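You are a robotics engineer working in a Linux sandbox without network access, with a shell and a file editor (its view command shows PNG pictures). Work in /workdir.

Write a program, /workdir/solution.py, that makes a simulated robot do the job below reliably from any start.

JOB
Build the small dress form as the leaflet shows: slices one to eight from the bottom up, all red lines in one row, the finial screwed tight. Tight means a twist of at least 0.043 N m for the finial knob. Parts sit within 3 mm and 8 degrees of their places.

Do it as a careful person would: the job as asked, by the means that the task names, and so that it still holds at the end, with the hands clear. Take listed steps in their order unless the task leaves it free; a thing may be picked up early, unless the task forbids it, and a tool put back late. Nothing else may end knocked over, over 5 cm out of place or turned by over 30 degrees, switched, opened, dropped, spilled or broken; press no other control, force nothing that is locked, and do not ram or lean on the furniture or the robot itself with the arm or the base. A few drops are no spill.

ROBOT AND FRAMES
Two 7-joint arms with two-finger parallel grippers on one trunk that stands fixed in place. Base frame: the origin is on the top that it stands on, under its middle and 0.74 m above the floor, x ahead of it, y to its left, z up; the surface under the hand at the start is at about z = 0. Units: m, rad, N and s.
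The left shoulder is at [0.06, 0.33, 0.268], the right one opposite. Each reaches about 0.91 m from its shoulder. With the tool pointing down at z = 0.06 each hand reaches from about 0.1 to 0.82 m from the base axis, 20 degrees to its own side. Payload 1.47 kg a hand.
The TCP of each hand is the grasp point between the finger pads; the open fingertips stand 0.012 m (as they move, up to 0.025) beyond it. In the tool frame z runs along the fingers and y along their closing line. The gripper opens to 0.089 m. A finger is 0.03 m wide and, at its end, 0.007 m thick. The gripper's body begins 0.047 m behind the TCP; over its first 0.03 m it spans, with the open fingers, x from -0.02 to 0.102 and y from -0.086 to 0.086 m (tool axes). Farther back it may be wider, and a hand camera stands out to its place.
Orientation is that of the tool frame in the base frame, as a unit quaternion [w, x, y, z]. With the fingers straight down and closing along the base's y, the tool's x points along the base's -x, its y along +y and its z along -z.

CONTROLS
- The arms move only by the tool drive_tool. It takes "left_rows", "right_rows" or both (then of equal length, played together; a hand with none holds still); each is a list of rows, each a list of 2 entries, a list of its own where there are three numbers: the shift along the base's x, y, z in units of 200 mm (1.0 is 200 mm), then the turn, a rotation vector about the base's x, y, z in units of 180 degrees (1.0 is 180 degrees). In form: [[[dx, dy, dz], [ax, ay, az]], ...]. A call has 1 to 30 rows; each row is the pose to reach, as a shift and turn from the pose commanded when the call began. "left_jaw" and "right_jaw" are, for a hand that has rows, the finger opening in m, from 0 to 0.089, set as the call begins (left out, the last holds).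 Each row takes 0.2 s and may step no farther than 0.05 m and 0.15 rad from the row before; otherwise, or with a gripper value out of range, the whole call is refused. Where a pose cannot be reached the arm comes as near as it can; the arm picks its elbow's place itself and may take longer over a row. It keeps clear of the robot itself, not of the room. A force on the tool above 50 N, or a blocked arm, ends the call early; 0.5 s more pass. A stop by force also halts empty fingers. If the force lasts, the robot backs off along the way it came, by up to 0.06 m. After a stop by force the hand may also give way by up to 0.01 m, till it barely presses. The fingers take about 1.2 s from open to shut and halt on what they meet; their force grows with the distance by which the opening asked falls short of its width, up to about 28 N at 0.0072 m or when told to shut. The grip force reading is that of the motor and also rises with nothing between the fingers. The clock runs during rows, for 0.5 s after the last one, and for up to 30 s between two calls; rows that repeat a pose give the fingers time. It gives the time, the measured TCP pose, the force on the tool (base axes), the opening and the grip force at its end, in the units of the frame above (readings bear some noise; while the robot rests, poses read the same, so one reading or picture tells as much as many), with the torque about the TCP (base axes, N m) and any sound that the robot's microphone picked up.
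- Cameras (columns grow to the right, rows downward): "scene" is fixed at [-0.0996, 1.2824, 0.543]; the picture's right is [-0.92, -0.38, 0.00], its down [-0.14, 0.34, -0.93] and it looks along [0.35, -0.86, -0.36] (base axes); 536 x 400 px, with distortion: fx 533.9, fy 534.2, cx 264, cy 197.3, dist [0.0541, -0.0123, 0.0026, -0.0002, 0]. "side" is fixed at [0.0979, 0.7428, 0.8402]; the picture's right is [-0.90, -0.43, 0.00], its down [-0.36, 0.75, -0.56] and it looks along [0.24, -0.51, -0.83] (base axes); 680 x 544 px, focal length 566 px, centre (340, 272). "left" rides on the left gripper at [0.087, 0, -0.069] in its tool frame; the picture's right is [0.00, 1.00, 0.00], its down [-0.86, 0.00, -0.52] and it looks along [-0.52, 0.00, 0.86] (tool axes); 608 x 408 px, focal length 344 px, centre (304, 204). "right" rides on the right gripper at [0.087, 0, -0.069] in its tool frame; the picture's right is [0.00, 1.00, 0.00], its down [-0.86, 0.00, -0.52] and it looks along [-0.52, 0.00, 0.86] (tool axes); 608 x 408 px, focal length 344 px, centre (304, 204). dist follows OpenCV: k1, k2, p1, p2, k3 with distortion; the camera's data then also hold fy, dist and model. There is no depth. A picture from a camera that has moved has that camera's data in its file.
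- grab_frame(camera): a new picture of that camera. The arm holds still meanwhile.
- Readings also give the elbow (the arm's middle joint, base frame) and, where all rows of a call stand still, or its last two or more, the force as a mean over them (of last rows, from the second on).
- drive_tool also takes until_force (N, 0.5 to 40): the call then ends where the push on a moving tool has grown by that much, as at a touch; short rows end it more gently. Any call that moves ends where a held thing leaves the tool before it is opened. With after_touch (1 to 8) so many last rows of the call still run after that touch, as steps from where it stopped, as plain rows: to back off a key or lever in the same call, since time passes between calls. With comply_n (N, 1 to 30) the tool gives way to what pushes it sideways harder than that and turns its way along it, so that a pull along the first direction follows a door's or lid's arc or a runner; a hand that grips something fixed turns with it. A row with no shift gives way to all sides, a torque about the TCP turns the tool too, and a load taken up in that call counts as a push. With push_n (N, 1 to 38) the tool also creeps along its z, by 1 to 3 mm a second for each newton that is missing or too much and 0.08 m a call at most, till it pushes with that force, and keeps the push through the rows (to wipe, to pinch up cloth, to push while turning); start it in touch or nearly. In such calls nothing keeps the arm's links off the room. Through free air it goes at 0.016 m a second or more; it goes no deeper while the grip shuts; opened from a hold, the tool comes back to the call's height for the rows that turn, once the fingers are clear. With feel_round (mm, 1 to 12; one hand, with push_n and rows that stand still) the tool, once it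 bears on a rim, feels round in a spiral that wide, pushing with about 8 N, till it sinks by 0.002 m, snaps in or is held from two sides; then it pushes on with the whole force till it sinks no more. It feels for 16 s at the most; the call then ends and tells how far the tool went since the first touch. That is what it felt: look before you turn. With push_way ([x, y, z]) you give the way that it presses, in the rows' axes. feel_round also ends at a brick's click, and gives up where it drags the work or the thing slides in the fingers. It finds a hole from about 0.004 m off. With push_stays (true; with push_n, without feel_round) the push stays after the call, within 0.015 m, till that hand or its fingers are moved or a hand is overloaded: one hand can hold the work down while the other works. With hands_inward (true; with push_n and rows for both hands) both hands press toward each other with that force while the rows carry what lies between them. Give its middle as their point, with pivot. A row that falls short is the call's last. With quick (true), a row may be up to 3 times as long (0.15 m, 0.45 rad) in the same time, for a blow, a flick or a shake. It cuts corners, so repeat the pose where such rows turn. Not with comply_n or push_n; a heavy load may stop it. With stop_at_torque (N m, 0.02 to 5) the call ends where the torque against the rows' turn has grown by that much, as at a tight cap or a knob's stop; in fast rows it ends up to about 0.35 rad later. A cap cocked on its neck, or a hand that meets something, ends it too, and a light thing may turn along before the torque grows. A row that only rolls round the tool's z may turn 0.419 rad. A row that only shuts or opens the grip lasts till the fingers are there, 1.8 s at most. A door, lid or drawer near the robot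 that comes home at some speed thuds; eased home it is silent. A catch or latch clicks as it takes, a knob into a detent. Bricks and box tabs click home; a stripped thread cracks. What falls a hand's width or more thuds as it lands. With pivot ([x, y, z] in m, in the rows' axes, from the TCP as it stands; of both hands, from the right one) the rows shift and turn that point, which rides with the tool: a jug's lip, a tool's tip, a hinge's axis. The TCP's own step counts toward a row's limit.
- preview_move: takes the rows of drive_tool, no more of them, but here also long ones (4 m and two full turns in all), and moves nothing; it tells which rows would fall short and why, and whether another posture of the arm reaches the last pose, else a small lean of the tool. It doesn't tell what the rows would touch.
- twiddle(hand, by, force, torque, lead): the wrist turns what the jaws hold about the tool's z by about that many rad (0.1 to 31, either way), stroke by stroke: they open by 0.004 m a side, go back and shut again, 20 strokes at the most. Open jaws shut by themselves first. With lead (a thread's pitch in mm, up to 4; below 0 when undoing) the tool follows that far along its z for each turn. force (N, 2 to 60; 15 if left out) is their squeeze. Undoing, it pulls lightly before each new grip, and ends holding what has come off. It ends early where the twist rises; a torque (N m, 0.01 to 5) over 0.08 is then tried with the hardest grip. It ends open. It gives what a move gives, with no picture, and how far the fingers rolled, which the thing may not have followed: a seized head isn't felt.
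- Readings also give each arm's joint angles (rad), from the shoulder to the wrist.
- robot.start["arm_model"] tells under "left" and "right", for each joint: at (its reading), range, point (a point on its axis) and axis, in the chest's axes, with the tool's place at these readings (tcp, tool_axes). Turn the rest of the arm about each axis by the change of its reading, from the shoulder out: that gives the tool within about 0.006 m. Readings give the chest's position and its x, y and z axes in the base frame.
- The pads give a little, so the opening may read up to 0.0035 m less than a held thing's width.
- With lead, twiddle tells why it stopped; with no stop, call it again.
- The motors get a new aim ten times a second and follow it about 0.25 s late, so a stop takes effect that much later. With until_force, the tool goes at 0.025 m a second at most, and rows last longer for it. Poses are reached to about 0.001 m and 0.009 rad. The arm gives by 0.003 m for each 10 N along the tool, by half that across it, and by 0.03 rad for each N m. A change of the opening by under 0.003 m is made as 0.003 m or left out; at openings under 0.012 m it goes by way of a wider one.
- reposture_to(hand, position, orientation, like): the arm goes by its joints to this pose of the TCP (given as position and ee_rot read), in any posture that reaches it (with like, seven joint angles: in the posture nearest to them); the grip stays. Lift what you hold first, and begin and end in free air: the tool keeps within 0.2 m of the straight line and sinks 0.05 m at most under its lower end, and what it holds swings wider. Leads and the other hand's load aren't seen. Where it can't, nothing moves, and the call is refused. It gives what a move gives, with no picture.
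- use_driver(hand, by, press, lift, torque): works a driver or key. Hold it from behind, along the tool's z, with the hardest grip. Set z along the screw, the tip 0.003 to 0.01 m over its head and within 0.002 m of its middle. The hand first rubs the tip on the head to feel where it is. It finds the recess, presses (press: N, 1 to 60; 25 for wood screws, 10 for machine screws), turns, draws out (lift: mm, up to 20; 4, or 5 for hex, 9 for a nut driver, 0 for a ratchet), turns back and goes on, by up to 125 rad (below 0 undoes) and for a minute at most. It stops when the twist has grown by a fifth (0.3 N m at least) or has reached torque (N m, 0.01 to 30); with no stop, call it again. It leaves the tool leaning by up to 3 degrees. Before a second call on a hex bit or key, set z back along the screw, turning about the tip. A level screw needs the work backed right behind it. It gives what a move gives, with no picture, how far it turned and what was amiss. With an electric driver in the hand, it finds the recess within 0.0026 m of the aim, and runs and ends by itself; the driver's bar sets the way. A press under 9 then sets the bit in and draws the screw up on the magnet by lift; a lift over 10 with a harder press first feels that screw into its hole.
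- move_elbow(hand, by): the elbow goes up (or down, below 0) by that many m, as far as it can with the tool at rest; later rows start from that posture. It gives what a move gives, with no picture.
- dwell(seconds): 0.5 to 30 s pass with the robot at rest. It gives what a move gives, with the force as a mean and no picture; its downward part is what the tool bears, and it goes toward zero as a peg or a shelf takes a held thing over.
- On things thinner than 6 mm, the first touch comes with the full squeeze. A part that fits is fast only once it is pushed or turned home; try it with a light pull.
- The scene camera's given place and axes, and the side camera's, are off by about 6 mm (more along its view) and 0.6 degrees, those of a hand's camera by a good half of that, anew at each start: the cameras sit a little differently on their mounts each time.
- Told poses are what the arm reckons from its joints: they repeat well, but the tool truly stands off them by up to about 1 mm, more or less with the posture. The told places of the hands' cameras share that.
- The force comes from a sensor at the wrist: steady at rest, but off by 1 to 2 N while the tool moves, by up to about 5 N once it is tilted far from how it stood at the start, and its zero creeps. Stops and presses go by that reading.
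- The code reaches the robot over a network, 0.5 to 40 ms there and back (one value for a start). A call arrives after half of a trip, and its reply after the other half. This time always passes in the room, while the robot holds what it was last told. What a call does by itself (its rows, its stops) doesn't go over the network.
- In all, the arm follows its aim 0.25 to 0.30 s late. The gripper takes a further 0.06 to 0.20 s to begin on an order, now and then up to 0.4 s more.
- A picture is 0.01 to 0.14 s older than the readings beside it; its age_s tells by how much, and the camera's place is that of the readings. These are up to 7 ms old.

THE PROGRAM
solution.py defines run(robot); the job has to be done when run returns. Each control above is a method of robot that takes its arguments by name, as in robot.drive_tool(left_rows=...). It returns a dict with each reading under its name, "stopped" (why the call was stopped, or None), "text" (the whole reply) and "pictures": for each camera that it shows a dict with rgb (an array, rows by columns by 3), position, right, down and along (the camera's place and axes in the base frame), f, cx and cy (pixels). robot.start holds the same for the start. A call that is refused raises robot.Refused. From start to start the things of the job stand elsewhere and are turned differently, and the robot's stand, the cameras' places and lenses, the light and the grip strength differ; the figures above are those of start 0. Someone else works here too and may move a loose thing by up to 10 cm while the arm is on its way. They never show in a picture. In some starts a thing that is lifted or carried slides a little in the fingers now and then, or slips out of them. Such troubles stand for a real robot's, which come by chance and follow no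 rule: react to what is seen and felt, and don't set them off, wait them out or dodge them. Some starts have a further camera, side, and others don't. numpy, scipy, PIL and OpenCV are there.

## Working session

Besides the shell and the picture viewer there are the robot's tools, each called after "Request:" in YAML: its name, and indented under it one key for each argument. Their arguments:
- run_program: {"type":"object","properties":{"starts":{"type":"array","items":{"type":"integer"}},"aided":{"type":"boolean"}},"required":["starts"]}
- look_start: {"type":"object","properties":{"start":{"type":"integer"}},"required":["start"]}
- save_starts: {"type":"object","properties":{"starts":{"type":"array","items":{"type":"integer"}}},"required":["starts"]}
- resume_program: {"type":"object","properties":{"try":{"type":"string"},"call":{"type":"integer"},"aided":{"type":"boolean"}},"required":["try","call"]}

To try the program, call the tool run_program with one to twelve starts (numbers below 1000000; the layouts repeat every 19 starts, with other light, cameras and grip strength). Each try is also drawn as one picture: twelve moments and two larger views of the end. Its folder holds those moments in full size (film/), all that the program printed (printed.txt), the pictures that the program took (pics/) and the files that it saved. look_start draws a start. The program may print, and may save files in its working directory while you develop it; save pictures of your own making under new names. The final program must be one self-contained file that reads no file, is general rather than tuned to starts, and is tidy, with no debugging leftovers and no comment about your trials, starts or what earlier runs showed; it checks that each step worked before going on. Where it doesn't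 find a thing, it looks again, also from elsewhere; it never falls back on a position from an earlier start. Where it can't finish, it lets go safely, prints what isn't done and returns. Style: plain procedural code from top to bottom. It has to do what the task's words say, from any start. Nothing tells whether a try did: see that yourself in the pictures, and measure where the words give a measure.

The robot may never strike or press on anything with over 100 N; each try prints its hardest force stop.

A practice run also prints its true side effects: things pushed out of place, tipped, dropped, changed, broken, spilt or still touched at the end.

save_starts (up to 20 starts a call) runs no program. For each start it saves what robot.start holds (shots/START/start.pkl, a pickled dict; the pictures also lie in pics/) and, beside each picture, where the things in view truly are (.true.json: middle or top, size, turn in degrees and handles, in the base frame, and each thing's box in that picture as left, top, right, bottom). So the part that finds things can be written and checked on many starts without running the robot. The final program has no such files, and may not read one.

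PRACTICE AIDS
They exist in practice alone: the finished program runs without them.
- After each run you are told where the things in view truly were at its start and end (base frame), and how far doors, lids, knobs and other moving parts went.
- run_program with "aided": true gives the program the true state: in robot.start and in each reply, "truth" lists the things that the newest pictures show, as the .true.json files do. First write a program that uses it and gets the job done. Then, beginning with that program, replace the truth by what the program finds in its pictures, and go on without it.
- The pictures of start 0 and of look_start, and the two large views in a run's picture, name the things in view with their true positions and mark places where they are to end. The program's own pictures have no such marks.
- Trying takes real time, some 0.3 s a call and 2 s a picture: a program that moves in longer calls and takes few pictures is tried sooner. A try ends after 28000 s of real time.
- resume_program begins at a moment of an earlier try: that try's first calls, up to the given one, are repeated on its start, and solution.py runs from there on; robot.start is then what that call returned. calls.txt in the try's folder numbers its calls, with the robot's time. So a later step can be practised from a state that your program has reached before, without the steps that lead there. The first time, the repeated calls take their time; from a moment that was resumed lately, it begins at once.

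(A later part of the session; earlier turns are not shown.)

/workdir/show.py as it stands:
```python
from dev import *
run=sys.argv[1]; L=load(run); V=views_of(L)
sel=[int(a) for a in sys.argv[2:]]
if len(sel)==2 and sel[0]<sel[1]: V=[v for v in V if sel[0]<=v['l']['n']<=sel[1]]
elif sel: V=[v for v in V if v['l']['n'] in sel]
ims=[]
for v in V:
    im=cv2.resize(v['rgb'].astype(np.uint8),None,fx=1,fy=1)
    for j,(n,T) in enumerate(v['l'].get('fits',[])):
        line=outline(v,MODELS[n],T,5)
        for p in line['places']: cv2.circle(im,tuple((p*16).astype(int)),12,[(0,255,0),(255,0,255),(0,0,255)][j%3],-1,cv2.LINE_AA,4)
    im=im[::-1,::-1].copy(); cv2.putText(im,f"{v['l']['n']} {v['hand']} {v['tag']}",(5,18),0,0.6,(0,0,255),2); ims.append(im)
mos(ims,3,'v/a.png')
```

Request:
run_program:
  starts: [67,70,71,76,77,79,82,83,85,86]

```text
start 67: the program ran to its end; ended at 732 s after 444 calls; force stops 0; side effects: none; picture: runs/024_start67/film.png
truly, at the start (base frame, m): dress form foot middle [0.388, 0.009, 0.015], turned -155.0 degrees; turned stem middle [0.142, -0.106, 0.018], turned -132.0 degrees; oval plate middle [0.272, 0.173, 0.016], turned -90.0 degrees; thigh slice middle [0.359, -0.153, 0.019], turned -86.0 degrees; hip slice middle [0.445, 0.297, 0.019], turned -97.0 degrees; high hip slice middle [0.444, -0.277, 0.019], turned -81.0 degrees; waist slice middle [0.356, 0.173, 0.019], turned -93.0 degrees; midriff slice middle [0.267, -0.267, 0.019], turned -15.0 degrees; bust slice middle [0.12, 0.216, 0.013], turned -103.0 degrees; chest slice middle [0.438, -0.153, 0.019], turned -88.0 degrees; shoulder slice middle [0.306, 0.279, 0.019], turned -148.0 degrees; neck block middle [0.41, 0.165, 0.018], turned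 20.0 degrees; finial knob middle [0.233, -0.367, 0.011], turned 163.0 degrees; dress form leaflet middle [0.618, 0.026, 0.133], turned -86.0 degrees; slice tray middle [0.357, 0.235, 0.005], turned -90.0 degrees; stem tray middle [0.357, -0.215, 0.005], turned -90.0 degrees
truly, at the end (base frame, m): dress form foot middle [0.388, 0.009, 0.015], turned -155.0 degrees; turned stem middle [0.388, 0.009, 0.036], turned -158.0 degrees; oval plate middle [0.389, 0.008, 0.056], turned -158.0 degrees; thigh slice middle [0.389, 0.007, 0.071], turned -157.0 degrees; hip slice middle [0.39, 0.006, 0.089], turned -157.0 degrees; high hip slice middle [0.39, 0.007, 0.107], turned -157.0 degrees; waist slice middle [0.389, 0.008, 0.124], turned -157.0 degrees; midriff slice middle [0.388, 0.011, 0.142], turned -157.0 degrees; bust slice middle [0.387, 0.012, 0.16], turned -157.0 degrees; chest slice middle [0.387, 0.013, 0.178], turned -157.0 degrees; shoulder slice middle [0.389, 0.009, 0.196], turned -159.0 degrees; neck block middle [0.389, 0.009, 0.213], turned -68.0 degrees; finial knob middle [0.389, 0.009, 0.228], turned -54.0 degrees; stem tray middle [0.357, -0.215, 0.005], turned -90.0 degrees; yellow t-shirt middle [0.341, 0.557, 0.032], its own corners (two of the hem, then the upper outer ends) [[0.337, 0.636, 0.001], [0.345, 0.564, 0.001], [0.243, 0.508, 0.001], [0.418, 0.612, 0.001]], the middle of its top edge [0.318, 0.473, 0.005], 20% lying open; slice tray middle [0.357, 0.235, 0.005], turned -90.0 degrees
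#211 t274 press_home right slice 5 -> False
The dress form is built and its finial is tight. t732 calls 444 cpu 25 lower 33 left tool 0 travel fails 3 leant 0 staged 2

start 70: the program ran to its end; ended at 658 s after 390 calls; force stops 0; side effects: none; picture: runs/024_start70/film.png
truly, at the start (base frame, m): dress form foot middle [0.351, 0.014, 0.015], turned -15.0 degrees; turned stem middle [0.145, -0.104, 0.018], turned 161.0 degrees; oval plate middle [0.266, 0.173, 0.016], turned -88.0 degrees; thigh slice middle [0.376, -0.184, 0.019], turned -91.0 degrees; hip slice middle [0.436, 0.301, 0.019], turned -95.0 degrees; high hip slice middle [0.449, -0.283, 0.019], turned 161.0 degrees; waist slice middle [0.37, 0.166, 0.019], turned 170.0 degrees; midriff slice middle [0.343, -0.279, 0.019], turned 115.0 degrees; bust slice middle [0.184, 0.286, 0.013], turned 74.0 degrees; chest slice middle [0.455, -0.192, 0.019], turned -93.0 degrees; shoulder slice middle [0.347, 0.299, 0.019], turned -80.0 degrees; neck block middle [0.437, 0.178, 0.018], turned -89.0 degrees; finial knob middle [0.278, -0.232, 0.017], turned 123.0 degrees; dress form leaflet middle [0.626, 0.009, 0.133], turned -90.0 degrees; stem tray middle [0.368, -0.246, 0.005], turned -95.0 degrees; slice tray middle [0.35, 0.237, 0.005], turned -89.0 degrees
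truly, at the end (base frame, m): dress form foot middle [0.351, 0.014, 0.015], turned -15.0 degrees; turned stem middle [0.351, 0.014, 0.036], turned 165.0 degrees; oval plate middle [0.352, 0.015, 0.056], turned -15.0 degrees; thigh slice middle [0.352, 0.016, 0.071], turned -15.0 degrees; hip slice middle [0.353, 0.016, 0.089], turned -15.0 degrees; high hip slice middle [0.353, 0.016, 0.107], turned -16.0 degrees; waist slice middle [0.353, 0.014, 0.124], turned -16.0 degrees; midriff slice middle [0.352, 0.012, 0.142], turned -15.0 degrees; bust slice middle [0.352, 0.01, 0.16], turned -15.0 degrees; chest slice middle [0.352, 0.01, 0.178], turned -15.0 degrees; shoulder slice middle [0.352, 0.014, 0.196], turned -17.0 degrees; neck block middle [0.353, 0.014, 0.213], turned -105.0 degrees; finial knob middle [0.353, 0.014, 0.228], turned 137.0 degrees; yellow t-shirt middle [0.341, 0.557, 0.032], its own corners (two of the hem, then the upper outer ends) [[0.337, 0.636, 0.001], [0.345, 0.564, 0.001], [0.243, 0.508, 0.001], [0.418, 0.612, 0.001]], the middle of its top edge [0.318, 0.473, 0.005], 20% lying open; stem tray middle [0.368, -0.246, 0.005], turned -95.0 degrees; slice tray middle [0.35, 0.237, 0.005], turned -89.0 degrees
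#194 t256 pick left slice 4 -> None
The dress form is built and its finial is tight. t658 calls 390 cpu 23 lower 13 left tool 0 travel fails 0 leant 0 staged 1

start 71: the program ran to its end; ended at 373 s after 264 calls; force stops 0; side effects: none; picture: runs/024_start71/film.png
truly, at the start (base frame, m): dress form foot middle [0.254, 0.015, 0.015], turned 24.0 degrees; turned stem middle [0.054, -0.158, 0.018], turned -131.0 degrees; oval plate middle [0.172, 0.173, 0.016], turned -90.0 degrees; thigh slice middle [0.277, -0.164, 0.019], turned -89.0 degrees; hip slice middle [0.345, 0.297, 0.019], turned -97.0 degrees; high hip slice middle [0.357, -0.292, 0.019], turned -84.0 degrees; waist slice middle [0.242, 0.148, 0.019], turned -90.0 degrees; midriff slice middle [0.267, -0.288, 0.019], turned -87.0 degrees; bust slice middle [0.068, 0.197, 0.013], turned 18.0 degrees; chest slice middle [0.357, -0.168, 0.019], turned -91.0 degrees; shoulder slice middle [0.2, 0.29, 0.019], turned -142.0 degrees; neck block middle [0.315, 0.182, 0.018], turned 114.0 degrees; finial knob middle [0.168, -0.203, 0.017], turned -51.0 degrees; dress form leaflet middle [0.529, -0.001, 0.133], turned -89.0 degrees; stem tray middle [0.273, -0.226, 0.005], turned -93.0 degrees; slice tray middle [0.257, 0.235, 0.005], turned -90.0 degrees
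truly, at the end (base frame, m): dress form foot middle [0.254, 0.015, 0.015], turned 24.0 degrees; turned stem middle [0.171, -0.181, 0.02], turned -102.0 degrees; oval plate middle [0.172, 0.173, 0.016], turned -90.0 degrees; thigh slice middle [0.277, -0.164, 0.019], turned -89.0 degrees; hip slice middle [0.345, 0.297, 0.019], turned -97.0 degrees; high hip slice middle [0.357, -0.292, 0.019], turned -84.0 degrees; waist slice middle [0.242, 0.148, 0.019], turned -90.0 degrees; midriff slice middle [0.267, -0.288, 0.019], turned -87.0 degrees; bust slice middle [0.068, 0.197, 0.013], turned 18.0 degrees; chest slice middle [0.357, -0.168, 0.019], turned -91.0 degrees; shoulder slice middle [0.2, 0.29, 0.019], turned -142.0 degrees; neck block middle [0.315, 0.182, 0.018], turned 114.0 degrees; finial knob middle [0.168, -0.203, 0.017], turned -51.0 degrees; yellow t-shirt middle [0.241, 0.557, 0.032], its own corners (two of the hem, then the upper outer ends) [[0.237, 0.636, 0.001], [0.245, 0.564, 0.001], [0.143, 0.508, 0.001], [0.318, 0.612, 0.001]], the middle of its top edge [0.218, 0.473, 0.005], 20% lying open; stem tray middle [0.273, -0.226, 0.005], turned -93.0 degrees; slice tray middle [0.257, 0.235, 0.005], turned -90.0 degrees
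#86 t109 pick right stem -> None
#114 t146 set_on right stem -> False
#263 t370 look_for  -> False
#263 t370 add_part stem -> False
Not done: these parts are not on the form: stem, plate, slice 1, slice 2, slice 3, slice 4, slice 5, slice 6, slice 7, slice 8, neck block, finial t373 calls 264 cpu 52 lower 1 left tool 1 travel fails 1 leant 0 staged 1

start 76: the program ran to its end; ended at 716 s after 433 calls; force stops 0; side effects: none; picture: runs/024_start76/film.png
truly, at the start (base frame, m): dress form foot middle [0.338, 0.162, 0.015], turned 110.0 degrees; turned stem middle [0.237, 0.002, 0.024], turned -93.0 degrees; oval plate middle [0.222, 0.323, 0.016], turned -90.0 degrees; thigh slice middle [0.325, -0.001, 0.019], turned -89.0 degrees; hip slice middle [0.395, 0.447, 0.019], turned -97.0 degrees; high hip slice middle [0.405, -0.129, 0.019], turned -84.0 degrees; waist slice middle [0.32, 0.321, 0.019], turned 41.0 degrees; midriff slice middle [0.301, -0.222, 0.013], turned 136.0 degrees; bust slice middle [0.216, 0.448, 0.019], turned -99.0 degrees; chest slice middle [0.404, -0.005, 0.019], turned -91.0 degrees; shoulder slice middle [0.079, 0.458, 0.013], turned -35.0 degrees; neck block middle [0.327, 0.462, 0.018], turned -56.0 degrees; finial knob middle [0.216, -0.173, 0.017], turned -119.0 degrees; yellow t-shirt middle [0.291, 0.707, 0.032], its own corners (two of the hem, then the upper outer ends) [[0.287, 0.786, 0.001], [0.295, 0.714, 0.001], [0.193, 0.658, 0.001], [0.368, 0.762, 0.001]], the middle of its top edge [0.268, 0.623, 0.005], 20% lying open; stem tray middle [0.32, -0.063, 0.005], turned -93.0 degrees; dress form leaflet middle [0.581, 0.117, 0.133], turned -89.0 degrees
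truly, at the end (base frame, m): dress form foot middle [0.338, 0.162, 0.015], turned 110.0 degrees; turned stem middle [0.338, 0.162, 0.036], turned -70.0 degrees; oval plate middle [0.337, 0.161, 0.056], turned 110.0 degrees; thigh slice middle [0.336, 0.161, 0.071], turned 110.0 degrees; hip slice middle [0.335, 0.161, 0.089], turned 110.0 degrees; high hip slice middle [0.336, 0.16, 0.107], turned 110.0 degrees; waist slice middle [0.337, 0.161, 0.124], turned 110.0 degrees; midriff slice middle [0.339, 0.162, 0.142], turned 110.0 degrees; bust slice middle [0.341, 0.163, 0.16], turned 110.0 degrees; chest slice middle [0.341, 0.163, 0.178], turned 110.0 degrees; shoulder slice middle [0.338, 0.161, 0.196], turned 108.0 degrees; neck block middle [0.337, 0.161, 0.213], turned -161.0 degrees; finial knob middle [0.337, 0.161, 0.228], turned -72.0 degrees; yellow t-shirt middle [0.291, 0.707, 0.032], its own corners (two of the hem, then the upper outer ends) [[0.287, 0.786, 0.001], [0.295, 0.714, 0.001], [0.193, 0.658, 0.001], [0.368, 0.762, 0.001]], the middle of its top edge [0.268, 0.623, 0.005], 20% lying open; stem tray middle [0.32, -0.063, 0.005], turned -93.0 degrees; slice tray middle [0.307, 0.385, 0.005], turned -90.0 degrees
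#164 t207 press_home left slice 2 -> False
#399 t645 screw_down left -> False
The dress form is built and its finial is tight. t716 calls 433 cpu 26 lower 16 left tool 0 travel fails 0 leant 0 staged 3

start 77: the program ran to its end; ended at 643 s after 380 calls; force stops 0; side effects: none; picture: runs/024_start77/film.png
truly, at the start (base frame, m): dress form foot middle [0.283, -0.095, 0.015], turned -95.0 degrees; turned stem middle [0.262, -0.252, 0.024], turned -98.0 degrees; oval plate middle [0.272, 0.073, 0.016], turned -90.0 degrees; thigh slice middle [0.349, -0.263, 0.019], turned -94.0 degrees; hip slice middle [0.445, 0.197, 0.019], turned -97.0 degrees; high hip slice middle [0.419, -0.38, 0.019], turned 68.0 degrees; waist slice middle [0.356, 0.073, 0.019], turned -93.0 degrees; midriff slice middle [0.328, -0.386, 0.019], turned -92.0 degrees; bust slice middle [0.136, 0.175, 0.013], turned 75.0 degrees; chest slice middle [0.428, -0.274, 0.019], turned -96.0 degrees; shoulder slice middle [0.335, 0.17, 0.019], turned 158.0 degrees; neck block middle [0.414, 0.09, 0.018], turned 126.0 degrees; finial knob middle [0.276, -0.352, 0.017], turned 174.0 degrees; dress form leaflet middle [0.616, -0.065, 0.133], turned -89.0 degrees; stem tray middle [0.339, -0.325, 0.005], turned -98.0 degrees; slice tray middle [0.357, 0.135, 0.005], turned -90.0 degrees
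truly, at the end (base frame, m): dress form foot middle [0.283, -0.095, 0.015], turned -95.0 degrees; turned stem middle [0.283, -0.095, 0.036], turned -95.0 degrees; oval plate middle [0.285, -0.095, 0.056], turned -94.0 degrees; thigh slice middle [0.286, -0.095, 0.071], turned -94.0 degrees; hip slice middle [0.286, -0.096, 0.089], turned -94.0 degrees; high hip slice middle [0.286, -0.096, 0.107], turned -94.0 degrees; waist slice middle [0.284, -0.096, 0.124], turned -95.0 degrees; midriff slice middle [0.282, -0.095, 0.142], turned -95.0 degrees; bust slice middle [0.28, -0.095, 0.16], turned -95.0 degrees; chest slice middle [0.28, -0.095, 0.178], turned -95.0 degrees; shoulder slice middle [0.284, -0.096, 0.196], turned -97.0 degrees; neck block middle [0.285, -0.096, 0.213], turned 85.0 degrees; finial knob middle [0.285, -0.096, 0.228], turned 168.0 degrees; yellow t-shirt middle [0.341, 0.457, 0.032], its own corners (two of the hem, then the upper outer ends) [[0.337, 0.536, 0.001], [0.345, 0.464, 0.001], [0.243, 0.408, 0.001], [0.418, 0.512, 0.001]], the middle of its top edge [0.318, 0.373, 0.005], 20% lying open; slice tray middle [0.357, 0.135, 0.005], turned -90.0 degrees; stem tray middle [0.339, -0.325, 0.005], turned -98.0 degrees
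#149 t198 press_home left slice 2 -> False
The dress form is built and its finial is tight. t643 calls 380 cpu 21 lower 20 left tool 0 travel fails 0 leant 0 staged 0

start 79: the program ran to its end; ended at 719 s after 424 calls; force stops 0; side effects: none; picture: runs/024_start79/film.png
truly, at the start (base frame, m): dress form foot middle [0.245, 0.164, 0.015], turned 15.0 degrees; turned stem middle [0.095, 0.008, 0.018], turned -89.0 degrees; oval plate middle [0.222, 0.323, 0.016], turned -90.0 degrees; thigh slice middle [0.25, -0.014, 0.019], turned 83.0 degrees; hip slice middle [0.395, 0.447, 0.019], turned -97.0 degrees; high hip slice middle [0.397, -0.145, 0.019], turned -87.0 degrees; waist slice middle [0.306, 0.323, 0.019], turned -93.0 degrees; midriff slice middle [0.32, -0.111, 0.019], turned 83.0 degrees; bust slice middle [0.101, 0.454, 0.013], turned 160.0 degrees; chest slice middle [0.404, -0.021, 0.019], turned -94.0 degrees; shoulder slice middle [0.306, 0.447, 0.019], turned -82.0 degrees; neck block middle [0.417, 0.311, 0.018], turned -157.0 degrees; finial knob middle [0.257, -0.106, 0.017], turned 176.0 degrees; slice tray middle [0.307, 0.385, 0.005], turned -90.0 degrees; dress form leaflet middle [0.578, 0.165, 0.133], turned -90.0 degrees; stem tray middle [0.316, -0.074, 0.005], turned -96.0 degrees
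truly, at the end (base frame, m): dress form foot middle [0.245, 0.164, 0.015], turned 15.0 degrees; turned stem middle [0.245, 0.164, 0.036], turned -75.0 degrees; oval plate middle [0.245, 0.164, 0.056], turned 15.0 degrees; thigh slice middle [0.245, 0.166, 0.071], turned 15.0 degrees; hip slice middle [0.246, 0.166, 0.089], turned 15.0 degrees; high hip slice middle [0.246, 0.165, 0.107], turned 16.0 degrees; waist slice middle [0.246, 0.163, 0.124], turned 15.0 degrees; midriff slice middle [0.248, 0.16, 0.142], turned 15.0 degrees; bust slice middle [0.248, 0.158, 0.16], turned 15.0 degrees; chest slice middle [0.248, 0.159, 0.178], turned 13.0 degrees; shoulder slice middle [0.248, 0.162, 0.196], turned 11.0 degrees; neck block middle [0.248, 0.163, 0.213], turned 103.0 degrees; finial knob middle [0.248, 0.163, 0.228], turned 161.0 degrees; yellow t-shirt middle [0.291, 0.707, 0.032], its own corners (two of the hem, then the upper outer ends) [[0.287, 0.786, 0.001], [0.295, 0.714, 0.001], [0.193, 0.658, 0.001], [0.368, 0.762, 0.001]], the middle of its top edge [0.268, 0.623, 0.005], 20% lying open; stem tray middle [0.316, -0.074, 0.005], turned -96.0 degrees; slice tray middle [0.307, 0.385, 0.005], turned -90.0 degrees
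#297 t397 pick right slice 7 -> None
The dress form is built and its finial is tight. t719 calls 424 cpu 31 lower 20 left tool 0 travel fails 13 leant 0 staged 3

start 82: the program ran to its end; ended at 871 s after 409 calls; force stops 0; side effects: none; picture: runs/024_start82/film.png
truly, at the start (base frame, m): dress form foot middle [0.227, 0.156, 0.015], turned 47.0 degrees; turned stem middle [0.221, -0.003, 0.024], turned -90.0 degrees; oval plate middle [0.222, 0.323, 0.016], turned -90.0 degrees; thigh slice middle [0.309, -0.003, 0.019], turned -86.0 degrees; hip slice middle [0.395, 0.447, 0.019], turned -97.0 degrees; high hip slice middle [0.392, -0.142, 0.019], turned 31.0 degrees; waist slice middle [0.306, 0.311, 0.019], turned 124.0 degrees; midriff slice middle [0.287, -0.147, 0.019], turned 63.0 degrees; bust slice middle [0.095, 0.442, 0.013], turned 151.0 degrees; chest slice middle [0.392, -0.021, 0.019], turned -76.0 degrees; shoulder slice middle [0.306, 0.447, 0.019], turned -82.0 degrees; neck block middle [0.415, 0.353, 0.018], turned 163.0 degrees; finial knob middle [0.416, -0.219, 0.011], turned 180.0 degrees; dress form leaflet middle [0.571, 0.134, 0.133], turned -87.0 degrees; slice tray middle [0.307, 0.385, 0.005], turned -90.0 degrees; stem tray middle [0.307, -0.065, 0.005], turned -90.0 degrees
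truly, at the end (base frame, m): dress form foot middle [0.227, 0.156, 0.015], turned 47.0 degrees; turned stem middle [0.227, 0.156, 0.036], turned -44.0 degrees; oval plate middle [0.226, 0.157, 0.056], turned 47.0 degrees; thigh slice middle [0.225, 0.158, 0.071], turned 47.0 degrees; hip slice middle [0.225, 0.158, 0.089], turned 47.0 degrees; high hip slice middle [0.225, 0.158, 0.107], turned 47.0 degrees; waist slice middle [0.227, 0.157, 0.124], turned 47.0 degrees; midriff slice middle [0.228, 0.156, 0.142], turned 48.0 degrees; bust slice middle [0.23, 0.155, 0.16], turned 48.0 degrees; chest slice middle [0.23, 0.155, 0.178], turned 48.0 degrees; shoulder slice middle [0.227, 0.157, 0.196], turned 47.0 degrees; neck block middle [0.227, 0.158, 0.213], turned 49.0 degrees; finial knob middle [0.227, 0.158, 0.228], turned 179.0 degrees; yellow t-shirt middle [0.291, 0.707, 0.032], its own corners (two of the hem, then the upper outer ends) [[0.287, 0.786, 0.001], [0.295, 0.714, 0.001], [0.193, 0.658, 0.001], [0.368, 0.762, 0.001]], the middle of its top edge [0.268, 0.623, 0.005], 20% lying open; slice tray middle [0.307, 0.385, 0.005], turned -90.0 degrees; stem tray middle [0.307, -0.065, 0.005], turned -90.0 degrees
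#74 t97 pick right stem -> None
The dress form is built and its finial is tight. t871 calls 409 cpu 23 lower 23 left tool 0 travel fails 0 leant 0 staged 2

start 83: the program ran to its end; ended at 631 s after 377 calls; force stops 0; side effects: none; picture: runs/024_start83/film.png
truly, at the start (base frame, m): dress form foot middle [0.214, 0.01, 0.015], turned 139.0 degrees; turned stem middle [0.083, -0.145, 0.018], turned 108.0 degrees; oval plate middle [0.172, 0.173, 0.016], turned -90.0 degrees; thigh slice middle [0.263, -0.159, 0.019], turned -82.0 degrees; hip slice middle [0.345, 0.297, 0.019], turned -97.0 degrees; high hip slice middle [0.172, -0.288, 0.019], turned 80.0 degrees; waist slice middle [0.256, 0.173, 0.019], turned -93.0 degrees; midriff slice middle [0.338, -0.372, 0.013], turned 153.0 degrees; bust slice middle [0.059, 0.212, 0.013], turned -79.0 degrees; chest slice middle [0.334, -0.13, 0.019], turned 93.0 degrees; shoulder slice middle [0.215, 0.295, 0.019], turned -99.0 degrees; neck block middle [0.322, 0.149, 0.018], turned 180.0 degrees; finial knob middle [0.182, -0.213, 0.017], turned -71.0 degrees; dress form leaflet middle [0.52, 0.003, 0.133], turned -90.0 degrees; stem tray middle [0.265, -0.221, 0.005], turned -86.0 degrees; slice tray middle [0.257, 0.235, 0.005], turned -90.0 degrees
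truly, at the end (base frame, m): dress form foot middle [0.214, 0.01, 0.015], turned 139.0 degrees; turned stem middle [0.214, 0.01, 0.036], turned 138.0 degrees; oval plate middle [0.214, 0.009, 0.056], turned 138.0 degrees; thigh slice middle [0.213, 0.008, 0.071], turned 138.0 degrees; hip slice middle [0.213, 0.008, 0.089], turned 138.0 degrees; high hip slice middle [0.214, 0.009, 0.107], turned 138.0 degrees; waist slice middle [0.215, 0.011, 0.124], turned 138.0 degrees; midriff slice middle [0.217, 0.013, 0.142], turned 138.0 degrees; bust slice middle [0.218, 0.014, 0.16], turned 138.0 degrees; chest slice middle [0.217, 0.014, 0.178], turned 137.0 degrees; shoulder slice middle [0.215, 0.011, 0.196], turned 135.0 degrees; neck block middle [0.214, 0.01, 0.213], turned 137.0 degrees; finial knob middle [0.214, 0.01, 0.228], turned -23.0 degrees; yellow t-shirt middle [0.241, 0.557, 0.032], its own corners (two of the hem, then the upper outer ends) [[0.237, 0.636, 0.001], [0.245, 0.564, 0.001], [0.143, 0.508, 0.001], [0.318, 0.612, 0.001]], the middle of its top edge [0.218, 0.473, 0.005], 20% lying open; stem tray middle [0.265, -0.221, 0.005], turned -86.0 degrees; slice tray middle [0.257, 0.235, 0.005], turned -90.0 degrees
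The dress form is built and its finial is tight. t631 calls 377 cpu 21 lower 14 left tool 0 travel fails 0 leant 0 staged 2

start 85: the program ran to its end; ended at 696 s after 426 calls; force stops 0; side effects: none; picture: runs/024_start85/film.png
truly, at the start (base frame, m): dress form foot middle [0.276, 0.216, 0.015], turned -70.0 degrees; turned stem middle [0.023, 0.085, 0.018], turned 32.0 degrees; oval plate middle [0.172, 0.373, 0.016], turned -90.0 degrees; thigh slice middle [0.272, 0.037, 0.019], turned -87.0 degrees; hip slice middle [0.346, 0.455, 0.019], turned 88.0 degrees; high hip slice middle [0.355, -0.089, 0.019], turned -82.0 degrees; waist slice middle [0.256, 0.373, 0.019], turned -93.0 degrees; midriff slice middle [0.248, -0.053, 0.019], turned 4.0 degrees; bust slice middle [0.053, 0.489, 0.013], turned -168.0 degrees; chest slice middle [0.352, 0.035, 0.019], turned -89.0 degrees; shoulder slice middle [0.217, 0.497, 0.019], turned 119.0 degrees; neck block middle [0.314, 0.373, 0.018], turned -3.0 degrees; finial knob middle [0.283, -0.137, 0.017], turned 131.0 degrees; yellow t-shirt middle [0.241, 0.757, 0.032], its own corners (two of the hem, then the upper outer ends) [[0.236, 0.836, 0.001], [0.245, 0.764, 0.001], [0.143, 0.708, 0.001], [0.318, 0.812, 0.001]], the middle of its top edge [0.218, 0.673, 0.005], 20% lying open; stem tray middle [0.269, -0.025, 0.005], turned -91.0 degrees; dress form leaflet middle [0.521, 0.21, 0.133], turned -90.0 degrees
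truly, at the end (base frame, m): dress form foot middle [0.276, 0.216, 0.015], turned -70.0 degrees; turned stem middle [0.276, 0.216, 0.036], turned 110.0 degrees; oval plate middle [0.277, 0.217, 0.056], turned -70.0 degrees; thigh slice middle [0.279, 0.217, 0.071], turned -70.0 degrees; hip slice middle [0.279, 0.217, 0.089], turned -70.0 degrees; high hip slice middle [0.279, 0.217, 0.107], turned -70.0 degrees; waist slice middle [0.277, 0.216, 0.124], turned -70.0 degrees; midriff slice middle [0.275, 0.216, 0.142], turned -70.0 degrees; bust slice middle [0.272, 0.215, 0.16], turned -70.0 degrees; chest slice middle [0.272, 0.216, 0.178], turned -70.0 degrees; shoulder slice middle [0.276, 0.217, 0.196], turned -72.0 degrees; neck block middle [0.276, 0.217, 0.213], turned 20.0 degrees; finial knob middle [0.276, 0.217, 0.228], turned 148.0 degrees; yellow t-shirt middle [0.241, 0.757, 0.032], its own corners (two of the hem, then the upper outer ends) [[0.236, 0.836, 0.001], [0.245, 0.764, 0.001], [0.143, 0.708, 0.001], [0.318, 0.812, 0.001]], the middle of its top edge [0.218, 0.673, 0.005], 20% lying open; slice tray middle [0.257, 0.435, 0.005], turned -90.0 degrees; stem tray middle [0.269, -0.025, 0.005], turned -91.0 degrees
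#153 t207 press_home right slice 1 -> False
#355 t454 pick left neck block -> None
The dress form is built and its finial is tight. t696 calls 426 cpu 28 lower 16 left tool 0 travel fails 1 leant 0 staged 3

start 86: the program ran to its end; ended at 766 s after 475 calls; force stops 0; side effects: none; picture: runs/024_start86/film.png
truly, at the start (base frame, m): dress form foot middle [0.388, 0.009, 0.015], turned -155.0 degrees; turned stem middle [0.142, -0.106, 0.018], turned -132.0 degrees; oval plate middle [0.272, 0.173, 0.016], turned -90.0 degrees; thigh slice middle [0.359, -0.153, 0.019], turned -86.0 degrees; hip slice middle [0.445, 0.297, 0.019], turned -97.0 degrees; high hip slice middle [0.444, -0.277, 0.019], turned -81.0 degrees; waist slice middle [0.356, 0.173, 0.019], turned -93.0 degrees; midriff slice middle [0.267, -0.267, 0.019], turned -15.0 degrees; bust slice middle [0.12, 0.216, 0.013], turned -103.0 degrees; chest slice middle [0.438, -0.153, 0.019], turned -88.0 degrees; shoulder slice middle [0.307, 0.279, 0.019], turned -148.0 degrees; neck block middle [0.41, 0.165, 0.018], turned 20.0 degrees; dress form leaflet middle [0.618, 0.026, 0.133], turned -86.0 degrees; stem tray middle [0.357, -0.215, 0.005], turned -90.0 degrees; slice tray middle [0.357, 0.235, 0.005], turned -90.0 degrees
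truly, at the end (base frame, m): dress form foot middle [0.388, 0.009, 0.015], turned -155.0 degrees; turned stem middle [0.388, 0.009, 0.036], turned -154.0 degrees; oval plate middle [0.389, 0.008, 0.056], turned -154.0 degrees; thigh slice middle [0.389, 0.007, 0.071], turned -154.0 degrees; hip slice middle [0.389, 0.007, 0.089], turned -153.0 degrees; high hip slice middle [0.389, 0.008, 0.107], turned -153.0 degrees; waist slice middle [0.388, 0.009, 0.124], turned -153.0 degrees; midriff slice middle [0.387, 0.011, 0.142], turned -153.0 degrees; bust slice middle [0.386, 0.013, 0.16], turned -153.0 degrees; chest slice middle [0.386, 0.012, 0.178], turned -155.0 degrees; shoulder slice middle [0.388, 0.009, 0.196], turned -157.0 degrees; neck block middle [0.388, 0.008, 0.213], turned -65.0 degrees; finial knob middle [0.388, 0.008, 0.228], turned -144.0 degrees; yellow t-shirt middle [0.341, 0.557, 0.032], its own corners (two of the hem, then the upper outer ends) [[0.337, 0.636, 0.001], [0.345, 0.564, 0.001], [0.243, 0.508, 0.001], [0.418, 0.612, 0.001]], the middle of its top edge [0.318, 0.473, 0.005], 20% lying open; stem tray middle [0.357, -0.215, 0.005], turned -90.0 degrees; slice tray middle [0.357, 0.235, 0.005], turned -90.0 degrees
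#243 t312 pick left slice 6 -> None
#254 t326 pick left slice 6 -> None
#336 t434 press_home left slice 8 -> False
#415 t532 pick right finial -> None
The dress form is built and its finial is tight. t766 calls 475 cpu 33 lower 26 left tool 0 travel fails 0 leant 0 staged 2
```

```bash
cd /workdir && grep -n -v "travel\|park" runs/024_start71/full.txt | sed -n 1,40p | cut -c1-260; echo; grep -v "travel\|park" runs/024_start76/full.txt | tail -22 | cut -c1-420; echo;  grep -v "travel\|park" runs/024_start82/full.txt | tail -16 | cut -c1-420; python3 show.py 024_start71 100 125
```

```text
4:#6 t10 find_form  -> True
8:   measure foot [ 1.9  4.8 -1.6  0.2  0.1  0.1] edge 0.77 truth 
10:   measure foot [ 0.2  6.  -0.7 -0.2  0.3  0.2] edge 0.76 truth 
12:   measure foot [-2.5  6.  -0.3 -0.5  0.   0.2] edge 0.74 truth 
14:   measure foot [-3.1  2.6 -1.6 -0.4 -0.2  0. ] edge 0.78 truth 
16:   measure foot [-3.8  1.2 -0.4 -0.3 -0.4  0.1] edge 0.73 truth 
18:   measure foot [-2.4  0.4 -1.2  0.2 -0.5 -0.1] edge 0.71 truth 
20:   measure foot [ 0.7  0.7 -1.9  0.3 -0.1  0. ] edge 0.78 truth 
22:   measure foot [ 1.6  2.2 -0.5  0.6  0.1  0.2] edge 0.74 truth 
23:#24 t29 calibrate left -> True
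27:   measure foot [-0.7 -1.9 -2.2 -0.7 -0.4 -0.1] edge 0.62 truth 
29:   measure foot [ 0.9 -2.3 -2.4  1.5  1.   1.4] edge 0.63 truth 
31:   measure foot [ 1.4 -3.4 -7.4 -0.2 -0.  -0.1] edge 0.77 truth 
33:   measure foot [ 2.  -0.6 -1.3  0.2 -1.3 -1.9] edge 0.60 truth 
35:   measure foot [-2.4 -0.3 -7.5  0.4  0.2  0. ] edge 0.75 truth 
37:   measure foot [ 1.  -1.3 -1.7 -0.7 -1.4 -0.1] edge 0.59 truth 
39:   measure foot [ 0.7 -2.8 -0.5 -1.5 -0.2  0.7] edge 0.58 truth 
41:   measure foot [ 1.8  2.5 -7.8  0.  -0.3  0.1] edge 0.76 truth 
42:#43 t51 calibrate right -> True
60:#74 t92 look_for  -> True
61:#74 t92 get_ready  -> True
62:#74 t92 look_for  -> True
69:#75 t94 plan_grip stem -> (right,([-0.000 -0.002 0.057 y90 t17],0.0102,.),False)
72:   measure stem [ 1.2 -0.6  1.4  0.   0.  -5.6] edge 0.48 truth 
73:   measure stem [ 0.  -0.   0.2 -0.   0.   2.2] edge 0.50 truth 
74:#86 t109 pick right stem -> None
77:#88 t112 look_for  -> True
84:#89 t116 plan_grip stem -> (right,([-0.002 0.000 0.057 y180 t17],0.0102,.),False)
87:   measure stem [ 0.1  0.4  0.2  0.   0.  -0.5] edge 0.63 truth 
88:   measure stem [ 0.   0.1  0.4 -0.   0.   0.8] edge 0.60 truth 
89:#99 t127 pick right stem -> [0.018 0.000 0.054 y180 t17]
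91:   ! 102 t133 drive_tool stopped in row 13 (right hand): the force on the tool changed by as much as was asked
92:#102 t133 lower right -> 0.0057
93:#104 t136 put_down right stem -> [0.198 -0.147 0.000 y60 t0]
94:#105 t136 look_for  -> True
96:#105 t136 plan_grip stem -> (right,([0.000 -0.000 0.054 y180 t0],0.0102,.),True)
98:   measure stem [ 0.5  0.2  2.7 -0.  -0.  -1.1] edge 0.63 truth 
99:   measure stem [ 0.2 -0.1  0.6 -0.   0.   0.6] edge 0.62 truth 
100:#113 t145 pick right stem -> [-0.001 0.000 0.054 y180 t0]
101:   ! 114 t146 reposture_to stopped (right hand): the held thing left the tool; the commanded pose is now the measured one

#381 t476 add_part finial -> True
finial is on
#383 t480 plan_steadying  -> (right,[-0.006 -0.005 0.166 y-0 t90],0.0547,.)
#386 t485 measure_torso right -> [0.337 0.161 0.000 y110 t0]
#388 t492 steady right -> True
   measure finial [-0.7  1.4  2.7 -0.  -0.   0. ] edge 0.65 truth 
   ! 394 t565 twiddle fingers rolled: 21.118|strokes: 7
   ! 395 t626 twiddle fingers rolled: 15.708|strokes: 6
   ! 396 t642 twiddle fingers rolled: 0.0|strokes: 0|stopped: the grip shut on nothing
   measure finial [-2.6  0.5  1.8  0.  -0.  -0. ] edge 0.71 truth 
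#399 t645 screw_down left -> False
#409 t662 find_form  -> True
#411 t667 plan_steadying  -> (left,[0.006 -0.005 0.166 y180 t90],0.0547,.)
#414 t671 measure_torso left -> [0.337 0.161 -0.001 y109 t0]
#416 t678 steady left -> True
   measure finial [-0.2 -0.7 -1.8 -0.   0.  -0. ] edge 0.64 truth 
   ! 422 t702 twiddle fingers rolled: 1.641|strokes: 3|stopped: the twist at the wrist rose to the torque asked for
   measure finial [-0.7 -1.1  0.6  0.   0.  -0. ] edge 0.74 truth 
#427 t706 screw_down right -> True
#432 t714 measure_torso left -> [0.338 0.161 -0.001 y108 t0]
#432 t714 tighten  -> True
The dress form is built and its finial is tight.

finial is on
#382 t484 plan_steadying  -> (left,[0.006 -0.005 0.166 y180 t90],0.0547,.)
#385 t488 measure_torso left -> [0.228 0.157 -0.001 y47 t0]
#387 t494 steady left -> True
   measure finial [1.1 0.2 2.7 0.  0.  0. ] edge 0.63 truth 
   ! 393 t562 twiddle fingers rolled: 7.33|strokes: 7
   ! 394 t628 twiddle fingers rolled: 8.378|strokes: 8
   ! 395 t692 twiddle fingers rolled: 6.632|strokes: 8
   ! 396 t755 twiddle fingers rolled: 6.283|strokes: 8
   ! 397 t821 twiddle fingers rolled: 8.203|strokes: 8
   ! 398 t856 twiddle fingers rolled: 2.269|strokes: 4|stopped: the twist at the wrist rose to the torque asked for
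   measure finial [ 0.8 -1.   0.7  0.  -0.  -0. ] edge 0.68 truth 
#403 t860 screw_down right -> True
#408 t869 measure_torso left -> [0.227 0.158 -0.001 y46 t0]
#408 t869 tighten  -> True
The dress form is built and its finial is tight.
```

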